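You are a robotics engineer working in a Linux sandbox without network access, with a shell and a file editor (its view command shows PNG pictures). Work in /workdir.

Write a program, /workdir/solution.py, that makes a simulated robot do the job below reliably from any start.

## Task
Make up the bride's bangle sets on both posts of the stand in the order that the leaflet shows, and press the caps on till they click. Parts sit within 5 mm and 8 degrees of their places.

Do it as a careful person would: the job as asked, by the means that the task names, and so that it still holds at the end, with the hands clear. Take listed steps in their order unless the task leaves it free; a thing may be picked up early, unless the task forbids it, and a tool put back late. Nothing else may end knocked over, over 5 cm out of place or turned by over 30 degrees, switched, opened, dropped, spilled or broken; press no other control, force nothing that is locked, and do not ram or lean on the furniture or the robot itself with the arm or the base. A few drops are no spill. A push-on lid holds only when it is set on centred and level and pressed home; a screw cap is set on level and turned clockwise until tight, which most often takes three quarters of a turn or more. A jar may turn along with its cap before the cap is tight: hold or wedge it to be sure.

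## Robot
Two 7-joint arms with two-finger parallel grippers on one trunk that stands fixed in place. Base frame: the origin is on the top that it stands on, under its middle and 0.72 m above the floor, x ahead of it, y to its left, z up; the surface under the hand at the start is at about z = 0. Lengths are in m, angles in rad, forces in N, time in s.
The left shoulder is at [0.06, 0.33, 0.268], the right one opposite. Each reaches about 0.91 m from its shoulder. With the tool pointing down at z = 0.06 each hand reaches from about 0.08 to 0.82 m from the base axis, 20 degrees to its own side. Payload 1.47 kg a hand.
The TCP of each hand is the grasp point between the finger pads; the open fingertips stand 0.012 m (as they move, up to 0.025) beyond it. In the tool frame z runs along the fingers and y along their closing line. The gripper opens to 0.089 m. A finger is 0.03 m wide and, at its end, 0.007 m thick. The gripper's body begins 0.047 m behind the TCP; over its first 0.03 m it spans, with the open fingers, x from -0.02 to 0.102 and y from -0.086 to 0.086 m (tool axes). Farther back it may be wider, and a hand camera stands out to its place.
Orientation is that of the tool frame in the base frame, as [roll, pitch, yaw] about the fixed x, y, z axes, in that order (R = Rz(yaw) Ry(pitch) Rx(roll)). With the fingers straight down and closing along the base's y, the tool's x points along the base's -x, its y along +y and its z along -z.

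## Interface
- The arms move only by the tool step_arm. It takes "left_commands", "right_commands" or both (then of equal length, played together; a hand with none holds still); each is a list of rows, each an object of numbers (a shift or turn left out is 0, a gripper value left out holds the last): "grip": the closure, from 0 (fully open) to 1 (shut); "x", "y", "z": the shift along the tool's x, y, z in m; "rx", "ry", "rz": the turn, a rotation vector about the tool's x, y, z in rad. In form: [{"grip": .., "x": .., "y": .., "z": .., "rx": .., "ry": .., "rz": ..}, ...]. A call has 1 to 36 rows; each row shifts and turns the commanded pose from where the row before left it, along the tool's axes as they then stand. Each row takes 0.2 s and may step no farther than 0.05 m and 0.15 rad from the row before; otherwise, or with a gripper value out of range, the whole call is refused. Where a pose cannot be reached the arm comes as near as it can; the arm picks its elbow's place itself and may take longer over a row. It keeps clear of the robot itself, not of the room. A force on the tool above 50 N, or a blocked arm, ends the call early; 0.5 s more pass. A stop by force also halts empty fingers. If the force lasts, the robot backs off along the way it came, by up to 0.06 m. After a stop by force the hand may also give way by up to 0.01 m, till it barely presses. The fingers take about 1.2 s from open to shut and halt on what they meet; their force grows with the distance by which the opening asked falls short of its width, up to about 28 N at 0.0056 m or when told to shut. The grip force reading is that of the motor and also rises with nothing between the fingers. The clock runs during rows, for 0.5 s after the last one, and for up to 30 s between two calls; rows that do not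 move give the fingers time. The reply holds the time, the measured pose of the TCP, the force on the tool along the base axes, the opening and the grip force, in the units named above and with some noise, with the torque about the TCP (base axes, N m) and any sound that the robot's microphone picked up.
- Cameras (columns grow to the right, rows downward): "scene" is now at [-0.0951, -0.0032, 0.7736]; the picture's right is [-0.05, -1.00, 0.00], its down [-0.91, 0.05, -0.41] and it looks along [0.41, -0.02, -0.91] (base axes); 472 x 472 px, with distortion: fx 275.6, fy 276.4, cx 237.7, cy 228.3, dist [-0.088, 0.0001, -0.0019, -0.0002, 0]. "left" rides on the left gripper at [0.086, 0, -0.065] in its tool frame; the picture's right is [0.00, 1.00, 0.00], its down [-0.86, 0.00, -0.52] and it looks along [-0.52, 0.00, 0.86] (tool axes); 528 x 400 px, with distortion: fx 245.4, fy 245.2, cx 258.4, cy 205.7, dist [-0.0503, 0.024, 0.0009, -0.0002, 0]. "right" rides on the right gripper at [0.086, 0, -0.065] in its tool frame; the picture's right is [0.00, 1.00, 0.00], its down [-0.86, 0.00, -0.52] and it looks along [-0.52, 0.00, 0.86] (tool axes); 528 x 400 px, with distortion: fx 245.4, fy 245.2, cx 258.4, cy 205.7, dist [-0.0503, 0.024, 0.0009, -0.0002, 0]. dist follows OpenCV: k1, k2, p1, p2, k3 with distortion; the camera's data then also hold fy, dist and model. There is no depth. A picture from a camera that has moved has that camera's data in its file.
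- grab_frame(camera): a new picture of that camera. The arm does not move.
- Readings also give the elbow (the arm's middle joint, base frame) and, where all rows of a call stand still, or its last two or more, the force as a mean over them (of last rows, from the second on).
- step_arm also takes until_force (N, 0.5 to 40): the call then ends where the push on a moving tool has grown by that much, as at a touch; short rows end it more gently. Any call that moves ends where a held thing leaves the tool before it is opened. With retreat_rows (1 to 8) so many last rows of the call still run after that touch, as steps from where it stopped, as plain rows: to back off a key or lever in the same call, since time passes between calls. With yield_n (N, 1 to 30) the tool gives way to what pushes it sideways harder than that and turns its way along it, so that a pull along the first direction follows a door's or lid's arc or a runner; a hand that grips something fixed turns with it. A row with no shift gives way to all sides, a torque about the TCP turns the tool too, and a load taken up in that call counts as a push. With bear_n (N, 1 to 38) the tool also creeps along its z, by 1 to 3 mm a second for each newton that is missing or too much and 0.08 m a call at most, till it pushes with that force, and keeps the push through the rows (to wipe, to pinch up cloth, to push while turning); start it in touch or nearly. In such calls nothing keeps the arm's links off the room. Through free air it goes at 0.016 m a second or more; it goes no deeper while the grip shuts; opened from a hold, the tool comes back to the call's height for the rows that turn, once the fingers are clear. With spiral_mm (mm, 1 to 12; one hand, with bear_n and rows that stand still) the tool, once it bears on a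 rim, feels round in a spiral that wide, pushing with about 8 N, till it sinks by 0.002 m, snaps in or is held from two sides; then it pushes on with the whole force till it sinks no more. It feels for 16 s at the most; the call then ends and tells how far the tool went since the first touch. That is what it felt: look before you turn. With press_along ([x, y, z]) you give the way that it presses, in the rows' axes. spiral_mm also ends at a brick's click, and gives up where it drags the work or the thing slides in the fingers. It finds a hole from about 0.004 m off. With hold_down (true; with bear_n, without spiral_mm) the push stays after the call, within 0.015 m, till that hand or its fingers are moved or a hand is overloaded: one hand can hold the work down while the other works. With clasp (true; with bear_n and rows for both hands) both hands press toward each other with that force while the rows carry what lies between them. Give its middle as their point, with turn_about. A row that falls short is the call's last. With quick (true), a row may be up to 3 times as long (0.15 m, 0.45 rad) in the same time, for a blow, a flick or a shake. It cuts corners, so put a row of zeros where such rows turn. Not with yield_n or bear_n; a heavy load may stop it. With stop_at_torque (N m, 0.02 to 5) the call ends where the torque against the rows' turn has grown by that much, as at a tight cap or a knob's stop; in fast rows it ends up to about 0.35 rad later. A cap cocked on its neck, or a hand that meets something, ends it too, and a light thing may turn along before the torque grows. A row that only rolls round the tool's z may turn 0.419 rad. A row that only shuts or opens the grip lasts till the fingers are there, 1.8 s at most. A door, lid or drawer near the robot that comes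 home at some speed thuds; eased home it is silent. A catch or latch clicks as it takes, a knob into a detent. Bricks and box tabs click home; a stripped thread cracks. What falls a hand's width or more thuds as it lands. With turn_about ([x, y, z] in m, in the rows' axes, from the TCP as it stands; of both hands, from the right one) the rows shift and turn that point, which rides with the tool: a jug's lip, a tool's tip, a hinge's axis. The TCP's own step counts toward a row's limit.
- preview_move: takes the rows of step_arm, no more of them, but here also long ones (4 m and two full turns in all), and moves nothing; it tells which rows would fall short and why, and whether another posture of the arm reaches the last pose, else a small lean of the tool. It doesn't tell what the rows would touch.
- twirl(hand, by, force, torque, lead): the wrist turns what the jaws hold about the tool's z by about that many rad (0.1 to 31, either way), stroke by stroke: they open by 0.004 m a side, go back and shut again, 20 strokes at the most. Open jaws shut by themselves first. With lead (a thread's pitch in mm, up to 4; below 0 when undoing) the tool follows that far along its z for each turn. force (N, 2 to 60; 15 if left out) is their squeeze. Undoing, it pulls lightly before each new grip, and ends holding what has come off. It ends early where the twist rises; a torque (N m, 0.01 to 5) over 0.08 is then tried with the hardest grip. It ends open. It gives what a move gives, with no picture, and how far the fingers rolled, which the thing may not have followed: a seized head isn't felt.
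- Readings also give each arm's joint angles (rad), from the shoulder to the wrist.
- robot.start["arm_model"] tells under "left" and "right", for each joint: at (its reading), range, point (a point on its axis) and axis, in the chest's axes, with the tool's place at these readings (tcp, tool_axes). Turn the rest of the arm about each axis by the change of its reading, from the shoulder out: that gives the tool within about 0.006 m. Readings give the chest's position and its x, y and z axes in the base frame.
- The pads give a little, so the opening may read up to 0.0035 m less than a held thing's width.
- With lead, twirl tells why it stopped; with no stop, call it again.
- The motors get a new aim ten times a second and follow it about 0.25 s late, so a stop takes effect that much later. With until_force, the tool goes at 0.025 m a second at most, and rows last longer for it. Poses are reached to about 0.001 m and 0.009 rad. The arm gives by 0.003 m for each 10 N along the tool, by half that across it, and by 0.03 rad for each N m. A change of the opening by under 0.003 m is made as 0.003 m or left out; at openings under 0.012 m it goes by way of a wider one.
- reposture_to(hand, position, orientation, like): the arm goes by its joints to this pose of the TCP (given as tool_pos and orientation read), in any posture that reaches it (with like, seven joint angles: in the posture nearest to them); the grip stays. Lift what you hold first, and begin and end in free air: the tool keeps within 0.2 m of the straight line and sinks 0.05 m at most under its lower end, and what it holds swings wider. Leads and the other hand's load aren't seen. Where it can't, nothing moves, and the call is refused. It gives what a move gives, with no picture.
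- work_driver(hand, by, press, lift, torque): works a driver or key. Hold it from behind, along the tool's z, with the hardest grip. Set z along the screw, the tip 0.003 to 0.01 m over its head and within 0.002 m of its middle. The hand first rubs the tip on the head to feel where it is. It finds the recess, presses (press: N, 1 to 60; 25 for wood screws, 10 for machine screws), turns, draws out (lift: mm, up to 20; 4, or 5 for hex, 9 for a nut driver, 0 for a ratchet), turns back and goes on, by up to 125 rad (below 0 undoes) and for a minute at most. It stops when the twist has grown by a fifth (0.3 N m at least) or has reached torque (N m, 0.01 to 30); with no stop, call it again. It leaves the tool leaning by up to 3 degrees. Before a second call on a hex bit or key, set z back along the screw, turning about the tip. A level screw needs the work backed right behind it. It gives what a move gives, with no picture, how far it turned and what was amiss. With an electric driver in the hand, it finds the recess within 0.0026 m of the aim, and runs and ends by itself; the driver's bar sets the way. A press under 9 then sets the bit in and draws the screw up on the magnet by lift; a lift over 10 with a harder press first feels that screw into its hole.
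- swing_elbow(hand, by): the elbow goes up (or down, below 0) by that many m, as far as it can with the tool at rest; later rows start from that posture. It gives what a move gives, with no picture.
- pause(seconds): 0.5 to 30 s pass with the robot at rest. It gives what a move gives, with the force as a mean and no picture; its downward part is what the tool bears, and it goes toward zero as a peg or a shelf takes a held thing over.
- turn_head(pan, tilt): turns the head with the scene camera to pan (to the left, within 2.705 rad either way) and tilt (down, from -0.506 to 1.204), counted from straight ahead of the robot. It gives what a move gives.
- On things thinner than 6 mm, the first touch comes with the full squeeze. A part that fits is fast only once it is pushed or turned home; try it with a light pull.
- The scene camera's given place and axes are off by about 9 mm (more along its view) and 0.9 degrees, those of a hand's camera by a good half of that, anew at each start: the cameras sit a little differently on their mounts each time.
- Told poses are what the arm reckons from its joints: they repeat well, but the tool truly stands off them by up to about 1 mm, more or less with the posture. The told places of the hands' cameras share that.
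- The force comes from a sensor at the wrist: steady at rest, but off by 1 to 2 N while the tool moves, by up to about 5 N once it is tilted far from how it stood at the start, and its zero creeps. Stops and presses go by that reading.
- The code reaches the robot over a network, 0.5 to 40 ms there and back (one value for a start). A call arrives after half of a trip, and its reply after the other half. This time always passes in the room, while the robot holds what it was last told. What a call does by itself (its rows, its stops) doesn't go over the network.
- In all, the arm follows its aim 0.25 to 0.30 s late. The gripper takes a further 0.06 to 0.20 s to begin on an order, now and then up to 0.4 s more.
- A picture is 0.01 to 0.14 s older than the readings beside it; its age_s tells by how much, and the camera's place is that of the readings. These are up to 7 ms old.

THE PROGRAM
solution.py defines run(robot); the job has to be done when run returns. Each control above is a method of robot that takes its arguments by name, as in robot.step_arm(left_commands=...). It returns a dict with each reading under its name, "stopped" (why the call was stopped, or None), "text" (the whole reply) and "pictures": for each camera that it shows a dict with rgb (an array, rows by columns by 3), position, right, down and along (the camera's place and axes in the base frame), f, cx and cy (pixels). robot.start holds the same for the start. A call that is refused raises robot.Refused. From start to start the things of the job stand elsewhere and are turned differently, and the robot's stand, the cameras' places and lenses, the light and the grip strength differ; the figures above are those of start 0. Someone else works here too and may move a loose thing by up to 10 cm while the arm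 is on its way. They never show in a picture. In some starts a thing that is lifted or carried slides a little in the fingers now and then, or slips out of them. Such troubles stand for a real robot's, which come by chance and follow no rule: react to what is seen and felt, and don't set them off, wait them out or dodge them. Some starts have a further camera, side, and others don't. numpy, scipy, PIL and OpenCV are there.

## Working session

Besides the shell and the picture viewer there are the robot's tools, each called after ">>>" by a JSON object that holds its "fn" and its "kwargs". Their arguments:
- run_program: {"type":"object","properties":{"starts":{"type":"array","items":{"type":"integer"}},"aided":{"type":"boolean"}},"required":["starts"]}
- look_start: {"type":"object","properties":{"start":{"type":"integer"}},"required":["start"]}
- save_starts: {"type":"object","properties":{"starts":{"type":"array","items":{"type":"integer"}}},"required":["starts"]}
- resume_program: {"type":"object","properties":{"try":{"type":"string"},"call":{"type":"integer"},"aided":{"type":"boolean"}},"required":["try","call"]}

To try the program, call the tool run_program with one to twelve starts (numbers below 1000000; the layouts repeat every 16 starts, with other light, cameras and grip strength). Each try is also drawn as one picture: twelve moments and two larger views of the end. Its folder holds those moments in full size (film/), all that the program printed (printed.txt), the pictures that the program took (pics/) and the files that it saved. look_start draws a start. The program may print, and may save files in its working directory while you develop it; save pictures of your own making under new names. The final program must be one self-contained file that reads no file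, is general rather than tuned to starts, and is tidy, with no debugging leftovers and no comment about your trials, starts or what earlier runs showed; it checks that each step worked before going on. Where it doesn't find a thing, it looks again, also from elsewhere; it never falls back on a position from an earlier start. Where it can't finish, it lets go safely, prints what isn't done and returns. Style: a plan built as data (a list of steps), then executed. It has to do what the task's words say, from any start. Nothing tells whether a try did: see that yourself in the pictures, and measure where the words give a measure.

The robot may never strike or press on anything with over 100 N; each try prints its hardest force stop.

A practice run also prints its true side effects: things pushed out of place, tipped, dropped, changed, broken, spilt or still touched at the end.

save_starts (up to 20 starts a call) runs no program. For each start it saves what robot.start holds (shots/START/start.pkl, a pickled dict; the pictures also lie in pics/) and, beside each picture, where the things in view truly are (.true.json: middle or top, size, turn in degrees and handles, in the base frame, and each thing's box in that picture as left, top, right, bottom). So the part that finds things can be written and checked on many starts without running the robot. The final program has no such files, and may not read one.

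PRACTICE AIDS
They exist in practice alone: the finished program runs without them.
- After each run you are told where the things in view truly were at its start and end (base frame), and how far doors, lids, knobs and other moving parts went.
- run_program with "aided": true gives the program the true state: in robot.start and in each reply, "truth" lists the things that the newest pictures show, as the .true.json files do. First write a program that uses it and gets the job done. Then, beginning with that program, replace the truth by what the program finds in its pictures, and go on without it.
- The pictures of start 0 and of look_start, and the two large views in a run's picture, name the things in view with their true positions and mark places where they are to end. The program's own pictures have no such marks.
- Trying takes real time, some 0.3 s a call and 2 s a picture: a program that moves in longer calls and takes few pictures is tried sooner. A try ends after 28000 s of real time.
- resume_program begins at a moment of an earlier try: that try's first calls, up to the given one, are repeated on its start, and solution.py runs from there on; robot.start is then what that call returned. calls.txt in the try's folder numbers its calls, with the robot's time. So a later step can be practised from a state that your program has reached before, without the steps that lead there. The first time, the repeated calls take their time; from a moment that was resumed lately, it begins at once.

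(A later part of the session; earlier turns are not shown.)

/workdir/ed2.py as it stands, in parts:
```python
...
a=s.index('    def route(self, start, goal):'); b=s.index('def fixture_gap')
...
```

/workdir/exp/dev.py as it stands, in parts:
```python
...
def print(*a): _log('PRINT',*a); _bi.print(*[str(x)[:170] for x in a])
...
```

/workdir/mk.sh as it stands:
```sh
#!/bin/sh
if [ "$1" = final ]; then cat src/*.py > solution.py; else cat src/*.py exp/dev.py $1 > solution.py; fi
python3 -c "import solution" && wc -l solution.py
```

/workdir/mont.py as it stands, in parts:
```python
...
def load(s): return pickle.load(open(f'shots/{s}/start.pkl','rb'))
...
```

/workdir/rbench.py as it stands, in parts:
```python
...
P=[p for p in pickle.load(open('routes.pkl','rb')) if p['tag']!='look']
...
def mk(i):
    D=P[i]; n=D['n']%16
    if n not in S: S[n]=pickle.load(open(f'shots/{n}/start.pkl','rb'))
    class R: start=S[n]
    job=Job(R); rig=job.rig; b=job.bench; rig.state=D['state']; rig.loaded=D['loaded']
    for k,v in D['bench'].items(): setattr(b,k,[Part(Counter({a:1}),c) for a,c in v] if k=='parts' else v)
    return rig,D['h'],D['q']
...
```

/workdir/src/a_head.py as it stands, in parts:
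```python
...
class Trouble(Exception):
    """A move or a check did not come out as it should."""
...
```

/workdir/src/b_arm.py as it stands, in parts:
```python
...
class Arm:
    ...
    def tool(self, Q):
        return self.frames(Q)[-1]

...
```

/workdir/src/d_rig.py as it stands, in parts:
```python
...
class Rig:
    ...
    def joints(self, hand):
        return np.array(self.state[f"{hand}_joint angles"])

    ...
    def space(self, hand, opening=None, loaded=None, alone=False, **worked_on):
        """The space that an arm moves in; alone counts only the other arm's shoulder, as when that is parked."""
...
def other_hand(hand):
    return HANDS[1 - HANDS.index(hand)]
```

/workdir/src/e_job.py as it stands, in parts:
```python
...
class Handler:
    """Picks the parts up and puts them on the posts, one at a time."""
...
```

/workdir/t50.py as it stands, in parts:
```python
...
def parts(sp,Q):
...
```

>>> {"fn": "run_program", "kwargs": {"starts": [12,7,11,2], "aided": true}}

```text
start 12: the program ran to its end; ended at 3615 s after 1575 calls; force stops 0; side effects: none; picture: runs/048_start12/film.png
truly, at the start (base frame, m): kara bangle middle [0.018, 0.196, 0.008], turned 144.0 degrees; kara bangle middle [0.252, -0.282, 0.008], turned -158.0 degrees; lac bangle middle [0.385, -0.274, 0.006], turned -156.0 degrees; lac bangle middle [0.401, -0.127, 0.006], turned 146.0 degrees; lac bangle middle [0.427, -0.395, 0.006], turned 174.0 degrees; lac bangle middle [0.367, 0.24, 0.006], turned 142.0 degrees; pearl bangle middle [0.11, 0.003, 0.006], turned 31.0 degrees; lac bangle middle [0.161, 0.093, 0.006], turned 89.0 degrees; kara bangle middle [0.254, 0.162, 0.008], turned -91.0 degrees; kara bangle middle [0.223, -0.393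, 0.008], turned -108.0 degrees; post cap middle [0.395, 0.144, 0.013], turned 12.0 degrees; post cap middle [0.405, -0.532, 0.013], turned 3.0 degrees; bridal bangle stand middle [0.275, -0.115, 0.057], turned -90.0 degrees; leaflet middle [0.6, -0.122, 0.133], turned -90.0 degrees; candle middle [0.385, 0.445, 0.039], turned 180.0 degrees; candle middle [0.445, 0.445, 0.039], turned 180.0 degrees
truly, at the end (base frame, m): 
The leaflet shows, from the bottom up: gold, red, green, pearl, red, gold
thread bangle 1 onto the right post: the gold part has left the fingers
thread bangle 2 onto the left post: the red part has left the fingers
thread bangle 3 onto the right post: the green part has left the fingers
thread bangle 4 onto the right post: the pearl part has left the fingers
thread bangle 4 onto the left post: no pearl part is to be seen
thread bangle 4 onto the left post: no pearl part is to be seen
thread bangle 4 onto the left post: no pearl part is to be seen
thread bangle 4 onto the left post: no pearl part is to be seen
thread bangle 4 onto the left post: no pearl part is to be seen
thread bangle 4 onto the left post: no pearl part is to be seen
thread bangle 4 onto the left post: no pearl part is to be seen
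thread bangle 4 onto the left post: no pearl part is to be seen
thread bangle 4 onto the left post: no pearl part is to be seen
thread bangle 4 onto the left post: no pearl part is to be seen
thread bangle 4 onto the left post: no pearl part is to be seen
thread bangle 4 onto the left post: no pearl part is to be seen
thread bangle 4 onto the left post: no pearl part is to be seen
thread bangle 4 onto the left post: no pearl part is to be seen
thread bangle 4 onto the left post: no pearl part is to be seen
Not done: thread bangle 4 onto the left post; thread bangle 5 onto the right post; thread bangle 5 onto the left post; thread bangle 6 onto the right post; thread bangle

start 7: the program ran to its end; ended at 943 s after 559 calls; force stops 0; side effects: none; picture: runs/048_start7/film.png
truly, at the start (base frame, m): kara bangle middle [0.13, -0.632, 0.008], turned -48.0 degrees; kara bangle middle [0.265, -0.862, 0.008], turned -53.0 degrees; lac bangle middle [0.213, -0.983, 0.006], turned -49.0 degrees; lac bangle middle [0.206, -0.278, 0.006], turned -48.0 degrees; lac bangle middle [0.436, -0.84, 0.006], turned 55.0 degrees; lac bangle middle [0.275, -0.391, 0.006], turned 108.0 degrees; pearl bangle middle [0.41, -0.658, 0.006], turned -48.0 degrees; pearl bangle middle [0.447, -0.337, 0.006], turned -3.0 degrees; lac bangle middle [0.485, -0.991, 0.006], turned 134.0 degrees; lac bangle middle [0.318, -0.142, 0.006], turned 175.0 degrees; kara bangle middle [0.386, -0.486, 0.008], turned -168.0 degrees; kara bangle middle [0.043, -0.951, 0.008], turned -160.0 degrees; post cap middle [0.499, -0.246, 0.013], turned -50.0 degrees; post cap middle [0.135, -0.806, 0.013], turned 172.0 degrees; candle middle [0.385, -0.055, 0.039], turned -180.0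 degrees; candle middle [0.445, -0.055, 0.039], turned -180.0 degrees
truly, at the end (base frame, m): kara bangle middle [0.274, -0.674, 0.028], turned 11.0 degrees; kara bangle middle [0.274, -0.557, 0.028], turned -26.0 degrees; lac bangle middle [0.274, -0.674, 0.042], turned -4.0 degrees; lac bangle middle [0.274, -0.557, 0.042], turned -121.0 degrees; lac bangle middle [0.274, -0.556, 0.054], turned 70.0 degrees; lac bangle middle [0.274, -0.674, 0.054], turned 62.0 degrees; pearl bangle middle [0.275, -0.556, 0.066], turned -178.0 degrees; pearl bangle middle [0.274, -0.674, 0.066], turned -48.0 degrees; lac bangle middle [0.276, -0.558, 0.078], turned 110.0 degrees; lac bangle middle [0.275, -0.673, 0.078], turned 70.0 degrees; kara bangle middle [0.276, -0.674, 0.092], turned -28.0 degrees; kara bangle middle [0.275, -0.556, 0.092], turned -107.0 degrees; post cap middle [0.275, -0.673, 0.116], turned -110.0 degrees; post cap middle [0.275, -0.557, 0.116], turned -23.0 degrees; bridal bangle stand middle [0.275, -0.615, 0.057], turned -90.0 degrees; leaflet middle [0.613, -0.606, 0.133], turned -94.0 degrees
The leaflet shows, from the bottom up: gold, red, green, pearl, red, gold
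thread bangle 1 onto the left post: the gold part has left the fingers
thread bangle 3 onto the right post: the green part has left the fingers
thread bangle 4 onto the right post: the pearl part has left the fingers
thread bangle 5 onto the right post: the red part has left the fingers
thread bangle 5 onto the left post: the red part has left the fingers
thread bangle 6 onto the left post: the gold part has left the fingers
press a cap onto the right post: the cap part has left the fingers
press a cap onto the left post: the cap part has left the fingers
Both bangle sets are made up.

start 11: the program ran to its end; ended at 968 s after 580 calls; force stops 0; side effects: none; picture: runs/048_start11/film.png
truly, at the start (base frame, m): kara bangle middle [0.076, 0.159, 0.008], turned 95.0 degrees; kara bangle middle [0.55, -0.195, 0.008], turned 126.0 degrees; lac bangle middle [0.164, -0.033, 0.006], turned 27.0 degrees; lac bangle middle [0.425, 0.482, 0.006], turned -176.0 degrees; lac bangle middle [0.233, -0.352, 0.006], turned 31.0 degrees; lac bangle middle [0.204, 0.267, 0.006], turned 141.0 degrees; pearl bangle middle [0.018, -0.105, 0.006], turned -30.0 degrees; pearl bangle middle [0.392, 0.091, 0.006], turned -115.0 degrees; lac bangle middle [0.321, -0.212, 0.006], turned -85.0 degrees; kara bangle middle [0.397, 0.381, 0.008], turned -23.0 degrees; kara bangle middle [0.172, 0.085, 0.008], turned -103.0 degrees; post cap middle [0.411, 0.215, 0.013], turned 86.0 degrees; post cap middle [0.309, -0.088, 0.013], turned -82.0 degrees; leaflet middle [0.616, 0.131, 0.133], turned -93.0 degrees; candle middle [0.385, 0.645, 0.039], turned 180.0 degrees; candle middle [0.445, 0.645, 0.039], turned 180.0 degrees
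truly, at the end (base frame, m): kara bangle middle [0.276, 0.142, 0.028], turned 126.0 degrees; kara bangle middle [0.276, 0.026, 0.092], turned -159.0 degrees; lac bangle middle [0.275, 0.027, 0.078], turned 29.0 degrees; lac bangle middle [0.275, 0.144, 0.042], turned 117.0 degrees; lac bangle middle [0.276, 0.143, 0.054], turned -15.0 degrees; lac bangle middle [0.275, 0.028, 0.054], turned 157.0 degrees; pearl bangle middle [0.275, 0.142, 0.066], turned 119.0 degrees; pearl bangle middle [0.277, 0.028, 0.066], turned -100.0 degrees; lac bangle middle [0.275, 0.026, 0.042], turned -42.0 degrees; lac bangle middle [0.275, 0.142, 0.078], turned -46.0 degrees; kara bangle middle [0.276, 0.143, 0.092], turned -87.0 degrees; kara bangle middle [0.276, 0.027, 0.028], turned -153.0 degrees; post cap middle [0.275, 0.027, 0.116], turned 101.0 degrees; post cap middle [0.275, 0.143, 0.116], turned 168.0 degrees; bridal bangle stand middle [0.275, 0.085, 0.057], turned -90.0 degrees; leaflet middle [0.616, 0.131, 0.133], turned -93.0 degrees
The leaflet shows, from the bottom up: gold, red, green, pearl, red, gold
thread bangle 2 onto the right post: the red part has left the fingers
thread bangle 2 onto the left post: the red part has left the fingers
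thread bangle 3 onto the left post: no clear route for the left arm
thread bangle 4 onto the left post: the pearl part has left the fingers
thread bangle 6 onto the left post: the gold part has left the fingers
press a cap onto the right post: the cap part has left the fingers
press a cap onto the left post: the cap part has left the fingers
Both bangle sets are made up.

start 2: the program ran to its end; ended at 1037 s after 633 calls; force stops 0; side effects: none; picture: runs/048_start2/film.png
truly, at the start (base frame, m): kara bangle middle [0.247, 0.255, 0.008], turned -152.0 degrees; kara bangle middle [0.405, -0.006, 0.008], turned -113.0 degrees; lac bangle middle [0.341, -0.373, 0.006], turned 68.0 degrees; lac bangle middle [0.137, -0.002, 0.006], turned 118.0 degrees; lac bangle middle [0.097, -0.431, 0.006], turned 67.0 degrees; lac bangle middle [0.238, 0.405, 0.006], turned 133.0 degrees; pearl bangle middle [0.14, -0.129, 0.006], turned 131.0 degrees; pearl bangle middle [0.429, 0.102, 0.006], turned 28.0 degrees; lac bangle middle [0.211, -0.324, 0.006], turned -64.0 degrees; lac bangle middle [0.049, 0.108, 0.006], turned -99.0 degrees; kara bangle middle [0.428, 0.206, 0.008], turned -156.0 degrees; kara bangle middle [0.331, -0.27, 0.008], turned 162.0 degrees; post cap middle [0.287, 0.152, 0.013], turned 170.0 degrees; post cap middle [0.414, -0.169, 0.013], turned 152.0 degrees; candle middle [0.445, 0.545, 0.039], turned -180.0 degrees; candle middle [0.385, 0.545, 0.039], turned -180.0 degrees
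truly, at the end (base frame, m): kara bangle middle [0.275, -0.074, 0.092], turned -167.0 degrees; kara bangle middle [0.274, 0.043, 0.028], turned -120.0 degrees; lac bangle middle [0.276, 0.042, 0.078], turned -14.0 degrees; lac bangle middle [0.275, -0.073, 0.042], turned 106.0 degrees; lac bangle middle [0.276, -0.072, 0.054], turned 111.0 degrees; lac bangle middle [0.275, 0.042, 0.054], turned -16.0 degrees; pearl bangle middle [0.275, -0.072, 0.066], turned 72.0 degrees; pearl bangle middle [0.276, 0.042, 0.066], turned 115.0 degrees; lac bangle middle [0.275, -0.073, 0.078], turned -110.0 degrees; lac bangle middle [0.275, 0.043, 0.042], turned 35.0 degrees; kara bangle middle [0.275, 0.042, 0.092], turned 98.0 degrees; kara bangle middle [0.276, -0.074, 0.028], turned 176.0 degrees; post cap middle [0.275, 0.043, 0.116], turned 95.0 degrees; post cap middle [0.275, -0.073, 0.116], turned -179.0 degrees; bridal bangle stand middle [0.275, -0.015, 0.057], turned -90.0 degrees; leaflet middle [0.612, -0.01, 0.133], turned -91.0 degrees
The leaflet shows, from the bottom up: gold, red, green, pearl, red, gold
thread bangle 1 onto the right post: the gold part has left the fingers
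thread bangle 2 onto the right post: the red part has left the fingers
thread bangle 3 onto the left post: the green part has left the fingers
thread bangle 4 onto the left post: the pearl part has left the fingers
thread bangle 5 onto the left post: the red part has left the fingers
thread bangle 6 onto the right post: the gold part has left the fingers
thread bangle 6 onto the left post: the gold part has left the fingers
Both bangle sets are made up.
```

```bash
cd /workdir; ls runs/048_start12/pics | wc -l; grep "DROP\|LEANT" runs/048_start12/log.txt | cut -c1-200; grep -c LEANT runs/048*/log.txt; grep -A14 "DROP pearl" runs/048_start12/log.txt | grep -v HOP | cut -c1-160;  grep "fit_stray pearl\|choose_grasp pearl" runs/048_start12/log.txt | head -12| cut -c1-160; python3 - <<'E'
import pickle
S=pickle.load(open('runs/048_start12/shots.pkl','rb')); seen={}
for i,s in enumerate(S):
    for t in s['truth'] or []:
        if t['name']=='pearl bangle': seen.setdefault((tuple(round(x,2) for x in t['centre']),t['tilt']),[]).append(i)
for k,v in seen.items(): print(k,v[:12],len(v))
E
```

```text
852
  95.4  103 DROP gold (0, 0) 0.25 [('kara bangle', [-0.065, 0.035, 0.021], 152)]
 266.7  326 DROP red (1, 1) 0.1 []
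 354.2  436 DROP green (0, 2) 0.75 [('lac bangle', [-0.013, -0.065, 0.095], 57)]
 489.9  593 DROP pearl (0, 3) 0.65 []
runs/048_start11/log.txt:0
runs/048_start12/log.txt:0
runs/048_start2/log.txt:0
runs/048_start7/log.txt:0
 489.9  593 DROP pearl (0, 3) 0.65 []
 491.9  594 TEXT ["right joints allow a turn about the tool's z of: [3.316, -4.887]"]
 491.9  594 PRINT thread bangle 4 onto the right post: the pearl part has left the fingers
 493.6  596 TEXT ["right joints allow a turn about the tool's z of: [3.491, -4.712]"]
 493.6  596 look 56 right ['find_stray', 'look_from']
 497.3  599 TEXT ["right joints allow a turn about the tool's z of: [5.585, -2.618]"]
 497.3  600 look 57 right ['find_stray', 'look_from']
 504.6  605 TEXT ["left joints allow a turn about the tool's z of: [2.618, -3.491]"]
 504.6  606 look 58 left ['find_stray', 'look_from']
 504.6  638 fit_stray pearl 3 0.44 None
 472.3  576 choose_grasp pearl [0.1104 0.0024 0.    ] 0 ('right', 0.0, -0.2, 1.2)
 504.6  638 fit_stray pearl 3 0.44 None
 538.6  660 choose_grasp pearl [ 0.1897 -0.5344  0.    ] 0 ('right', 0.0, 0.0, 0.9)
 628.7  769 fit_stray pearl 3 0.44 None
 663.0  816 fit_stray pearl 3 0.44 None
 694.8  868 fit_stray pearl 3 0.44 None
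 738.5  924 fit_stray pearl 3 0.44 None
 831.2 1026 fit_stray pearl 3 0.44 None
 868.3 1080 fit_stray pearl 3 0.44 None
 901.7 1135 fit_stray pearl 3 0.44 None
 947.1 1193 fit_stray pearl 3 0.44 None
1043.0 1297 fit_stray pearl 3 0.44 None
((0.11, 0.0, 0.01), 0) [0, 1, 2, 3, 4, 5, 6, 7, 8, 9, 10, 11] 54
((0.19, -0.53, 0.01), 0) [2, 6, 12, 13, 14, 15, 17, 18, 19, 20, 21, 22] 35
```

View /workdir/runs/048_start12/film.png

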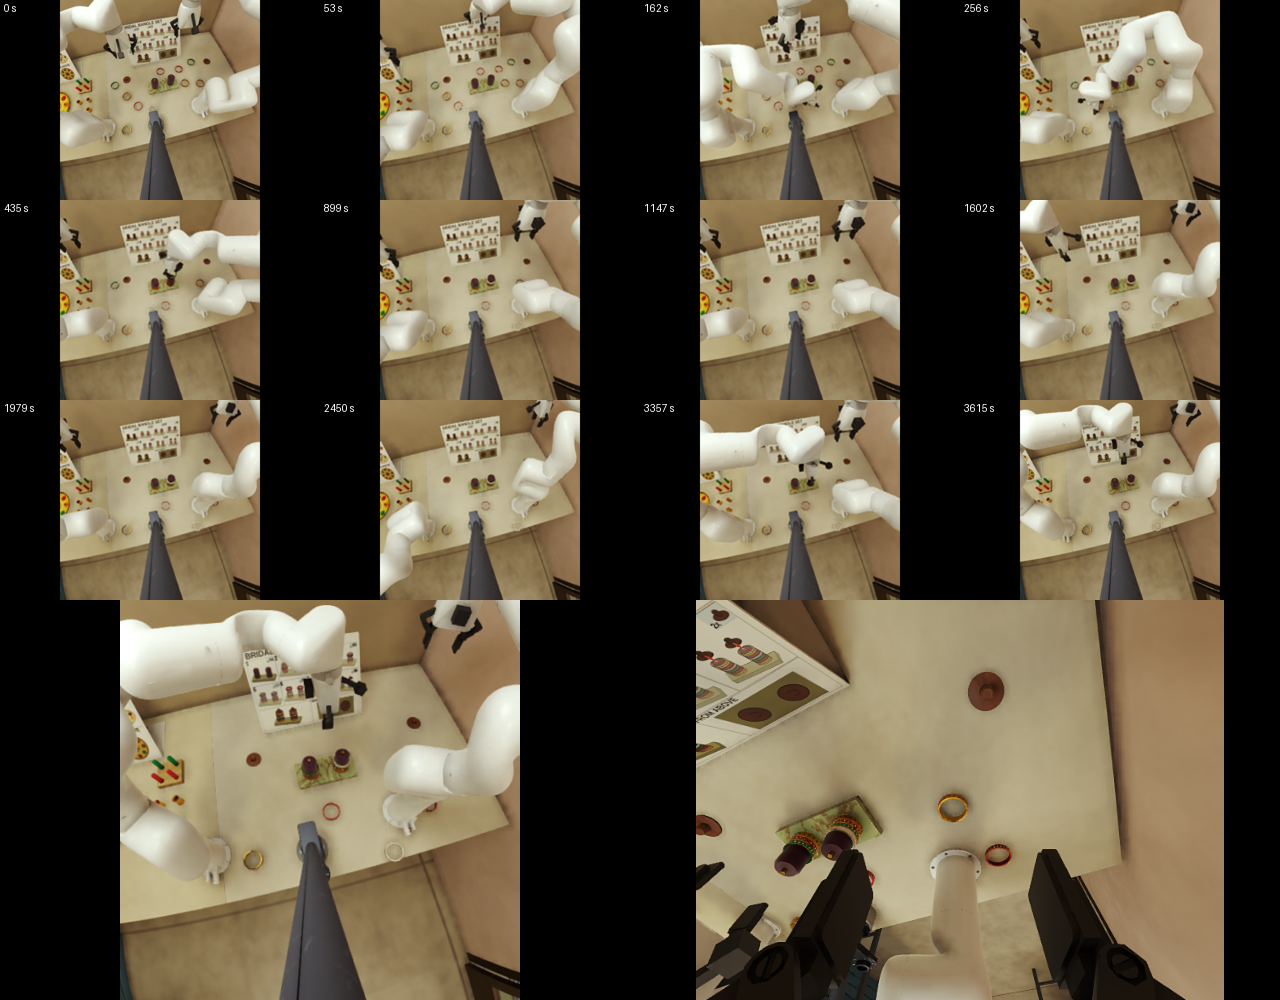

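```bash
cd /workdir && for n in 7 11 2; do grep -h "DROP\|fit_stray" runs/048_start$n/log.txt | cut -c13-120 | tr '\n' ';'; echo; done | cut -c1-1300; grep -h HOP runs/048*/log.txt | awk '{print $5}' | sort -n | awk '{a[NR]=$1} END {print NR, a[int(NR/2)], a[int(NR*.99)], a[NR-5], a[NR]}'; grep -h HOP runs/048*/log.txt | awk '{print $6}' | sort -n | head -12 | tr '\n' ' '; grep -h REPOSTURE runs/048*/log.txt | cut -c1-300 | head -3; cat > t52.py <<'E'
from rbench import *
for i in range(827,len(P)):
    rig,h,q=mk(i); sp=rig.space(h); print(P[i]['tag'],h,rig.joints(h),q,rig.joints(other_hand(h)),sp.arm.tool(q[None])[0][0],{k:v.tolist() for k,v in parts(sp,np.array([rig.joints(h),q])).items() if v.min()<30})
E
python3 t52.py
```

```text
DROP gold (1, 0) 0.25 [];fit_stray gold 3 0.44 None;DROP green (0, 2) 0.25 [];fit_stray green 3 0.44 None;DROP pearl (0, 3) 0.65 [];fit_stray pearl 3 0.44 None;DROP red (0, 4) 0.65 [];fit_stray red 3 0.44 None;DROP red (1, 4) 0.9 [];fit_stray red 3 0.44 None;DROP gold (1, 5) 0.9 [];fit_stray gold 3 0.44 None;DROP cap (0, 6) 0.4 [];fit_stray cap 3 0.44 None;fit_stray upturned_cap 3 0.44 None;DROP cap (1, 6) 0.75 [];fit_stray cap 3 0.44 None;fit_stray upturned_cap 3 0.44 None;
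DROP red (0, 1) 0.85 [];fit_stray red 3 0.44 None;DROP red (1, 1) 0.9 [];fit_stray red 3 0.44 None;DROP pearl (1, 3) 0.65 [('pearl bangle', [-0.011, 0.064, 0.093], 50)];fit_stray pearl 3 0.58 (array([-0.011,  0.064,  0.093]), 51);DROP gold (1, 5) 0.0 [];fit_stray gold 3 0.44 None;DROP cap (0, 6) 0.4 [];fit_stray cap 3 0.44 None;fit_stray upturned_cap 3 0.44 None;DROP cap (1, 6) 0.4 [];fit_stray cap 3 0.44 None;fit_stray upturned_cap 3 0.44 None;
DROP gold (0, 0) 0.85 [('kara bangle', [-0.009, -0.068, 0.094], 50)];fit_stray gold 3 0.62 (array([-0.009, -0.068,  0.094]), 50);DROP red (0, 1) 0.85 [('lac bangle', [-0.014, -0.057, 0.093], 51)];fit_stray red 3 0.68 (array([-0.014, -0.058,  0.094]), 51);DROP green (1, 2) 0.4 [('lac bangle', [-0.057, 0.118, 0.017], 159)];fit_stray green 3 0.69 (array([-0.057,  0.118,  0.017]), 22);DROP pearl (1, 3) 0.0 [];fit_stray pearl 3 0.44 None;DROP red (1, 4) 0.1 [];fit_stray red 3 0.44 None;DROP gold (0, 5) 0.25 [];fit_stray gold 3 0.44 None;DROP gold (1, 5) 0.9 [('kara bangle', [-0.014, 0.065, 0.096], 134)];fit_stray gold 3 0.63 (array([-0.014,  0.065,  0.096]), 47);
1034 2 8 10 17
1 4 5 6 6 9 14 14 14 15 15 15 048_start11/noroute352.pkl left [ 0.01 -0.38 -0.01  1.98 -0.    1.54  0.  ] [ 1.27  0.77 -0.06  1.15  0.25  1.15  1.92] [-0.4  -1.01 -0.    2.33  0.    1.81  0.  ] [ 0.26 -0.33  0.16] {'other': [351.0, -22.0]}
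```

```bash
cd /workdir && cat > exp/giveup.py <<'E'

def _no(*a): raise Trouble('x')
Handler.line_up=_no; Handler.choose_laying=_no
_p0=print
def print(*a):
    if not str(a[0]).endswith(': x'): _p0(*a)
E
./mk.sh exp/giveup.py; export OMP_NUM_THREADS=1 OPENBLAS_NUM_THREADS=1; timeout 550 python3 plan_test.py > pt.out; grep -c parts pt.out; grep -o "^[0-9]*:\|TROUBLE[^;]*\|NOGRASP[^;]*" pt.out | tr '\n' ' '
```

```text
1804 solution.py
16
0: 1: 2: 3: 4: 5: 6: 7: 8: 9: 10: 11: 12: 13: 14: 15: 
```

>>> {"fn": "run_program", "kwargs": {"starts": [9], "aided": true}}

```text
start 9: the program ran to its end; ended at 77 s after 58 calls; force stops 0; side effects: none; picture: runs/049_start9/film.png
truly, at the start (base frame, m): kara bangle middle [0.229, -0.317, 0.008], turned -50.0 degrees; kara bangle middle [0.171, -0.577, 0.008], turned 97.0 degrees; lac bangle middle [0.109, -0.846, 0.006], turned 32.0 degrees; lac bangle middle [0.34, -0.113, 0.006], turned 24.0 degrees; lac bangle middle [0.251, -0.677, 0.006], turned 168.0 degrees; lac bangle middle [0.106, -0.225, 0.006], turned 48.0 degrees; pearl bangle middle [0.06, -0.629, 0.006], turned 133.0 degrees; pearl bangle middle [0.355, -0.212, 0.006], turned 159.0 degrees; lac bangle middle [0.264, -0.956, 0.006], turned 166.0 degrees; lac bangle middle [0.141, -0.069, 0.006], turned 96.0 degrees; kara bangle middle [0.385, -0.402, 0.008], turned -80.0 degrees; kara bangle middle [0.41, -0.644, 0.008], turned -56.0 degrees; post cap middle [0.156, -0.457, 0.013], turned -42.0 degrees; post cap middle [0.342, -0.773, 0.013], turned 101.0 degrees; candle middle [0.385, 0.045, 0.039], turned -180.0 degrees; candle middle [0.445, 0.045, 0.039], turned -180.0 degrees
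truly, at the end (base frame, m): kara bangle middle [0.229, -0.317, 0.008], turned -50.0 degrees; kara bangle middle [0.17, -0.576, 0.008], turned 98.0 degrees; lac bangle middle [0.109, -0.846, 0.006], turned 32.0 degrees; lac bangle middle [0.34, -0.113, 0.006], turned 24.0 degrees; lac bangle middle [0.251, -0.677, 0.006], turned 168.0 degrees; lac bangle middle [0.106, -0.225, 0.006], turned 48.0 degrees; pearl bangle middle [0.06, -0.629, 0.006], turned 133.0 degrees; pearl bangle middle [0.355, -0.212, 0.006], turned 159.0 degrees; lac bangle middle [0.264, -0.956, 0.006], turned 166.0 degrees; lac bangle middle [0.141, -0.069, 0.006], turned 96.0 degrees; kara bangle middle [0.385, -0.402, 0.008], turned -80.0 degrees; kara bangle middle [0.41, -0.644, 0.008], turned -56.0 degrees; post cap middle [0.156, -0.457, 0.013], turned -42.0 degrees; post cap middle [0.342, -0.773, 0.013], turned 101.0 degrees; bridal bangle stand middle [0.275, -0.515, 0.057], turned -90.0 degrees; henna night plate middle [0.305, 0.325, 0.011], turned -90.0 degrees
The leaflet shows, from the bottom up: gold, red, green, pearl, red, gold
Not done: thread bangle 1 onto the right post; thread bangle 1 onto the left post; thread bangle 2 onto the right post; thread bangle 2 onto the left post; thread bangle
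```

```bash
cd /workdir && ./mk.sh final && awk 'length>120' solution.py; rm -rf src_050; cp -r src src_050; python3 -m pyflakes solution.py 2>&1 | head -5; grep -n "open(\|pickle\|truth" solution.py; md5sum solution.py
```

```text
1725 solution.py
python3.13: No module named pyflakes
caf56aede09651a8fc54f4302129fac5  solution.py
```

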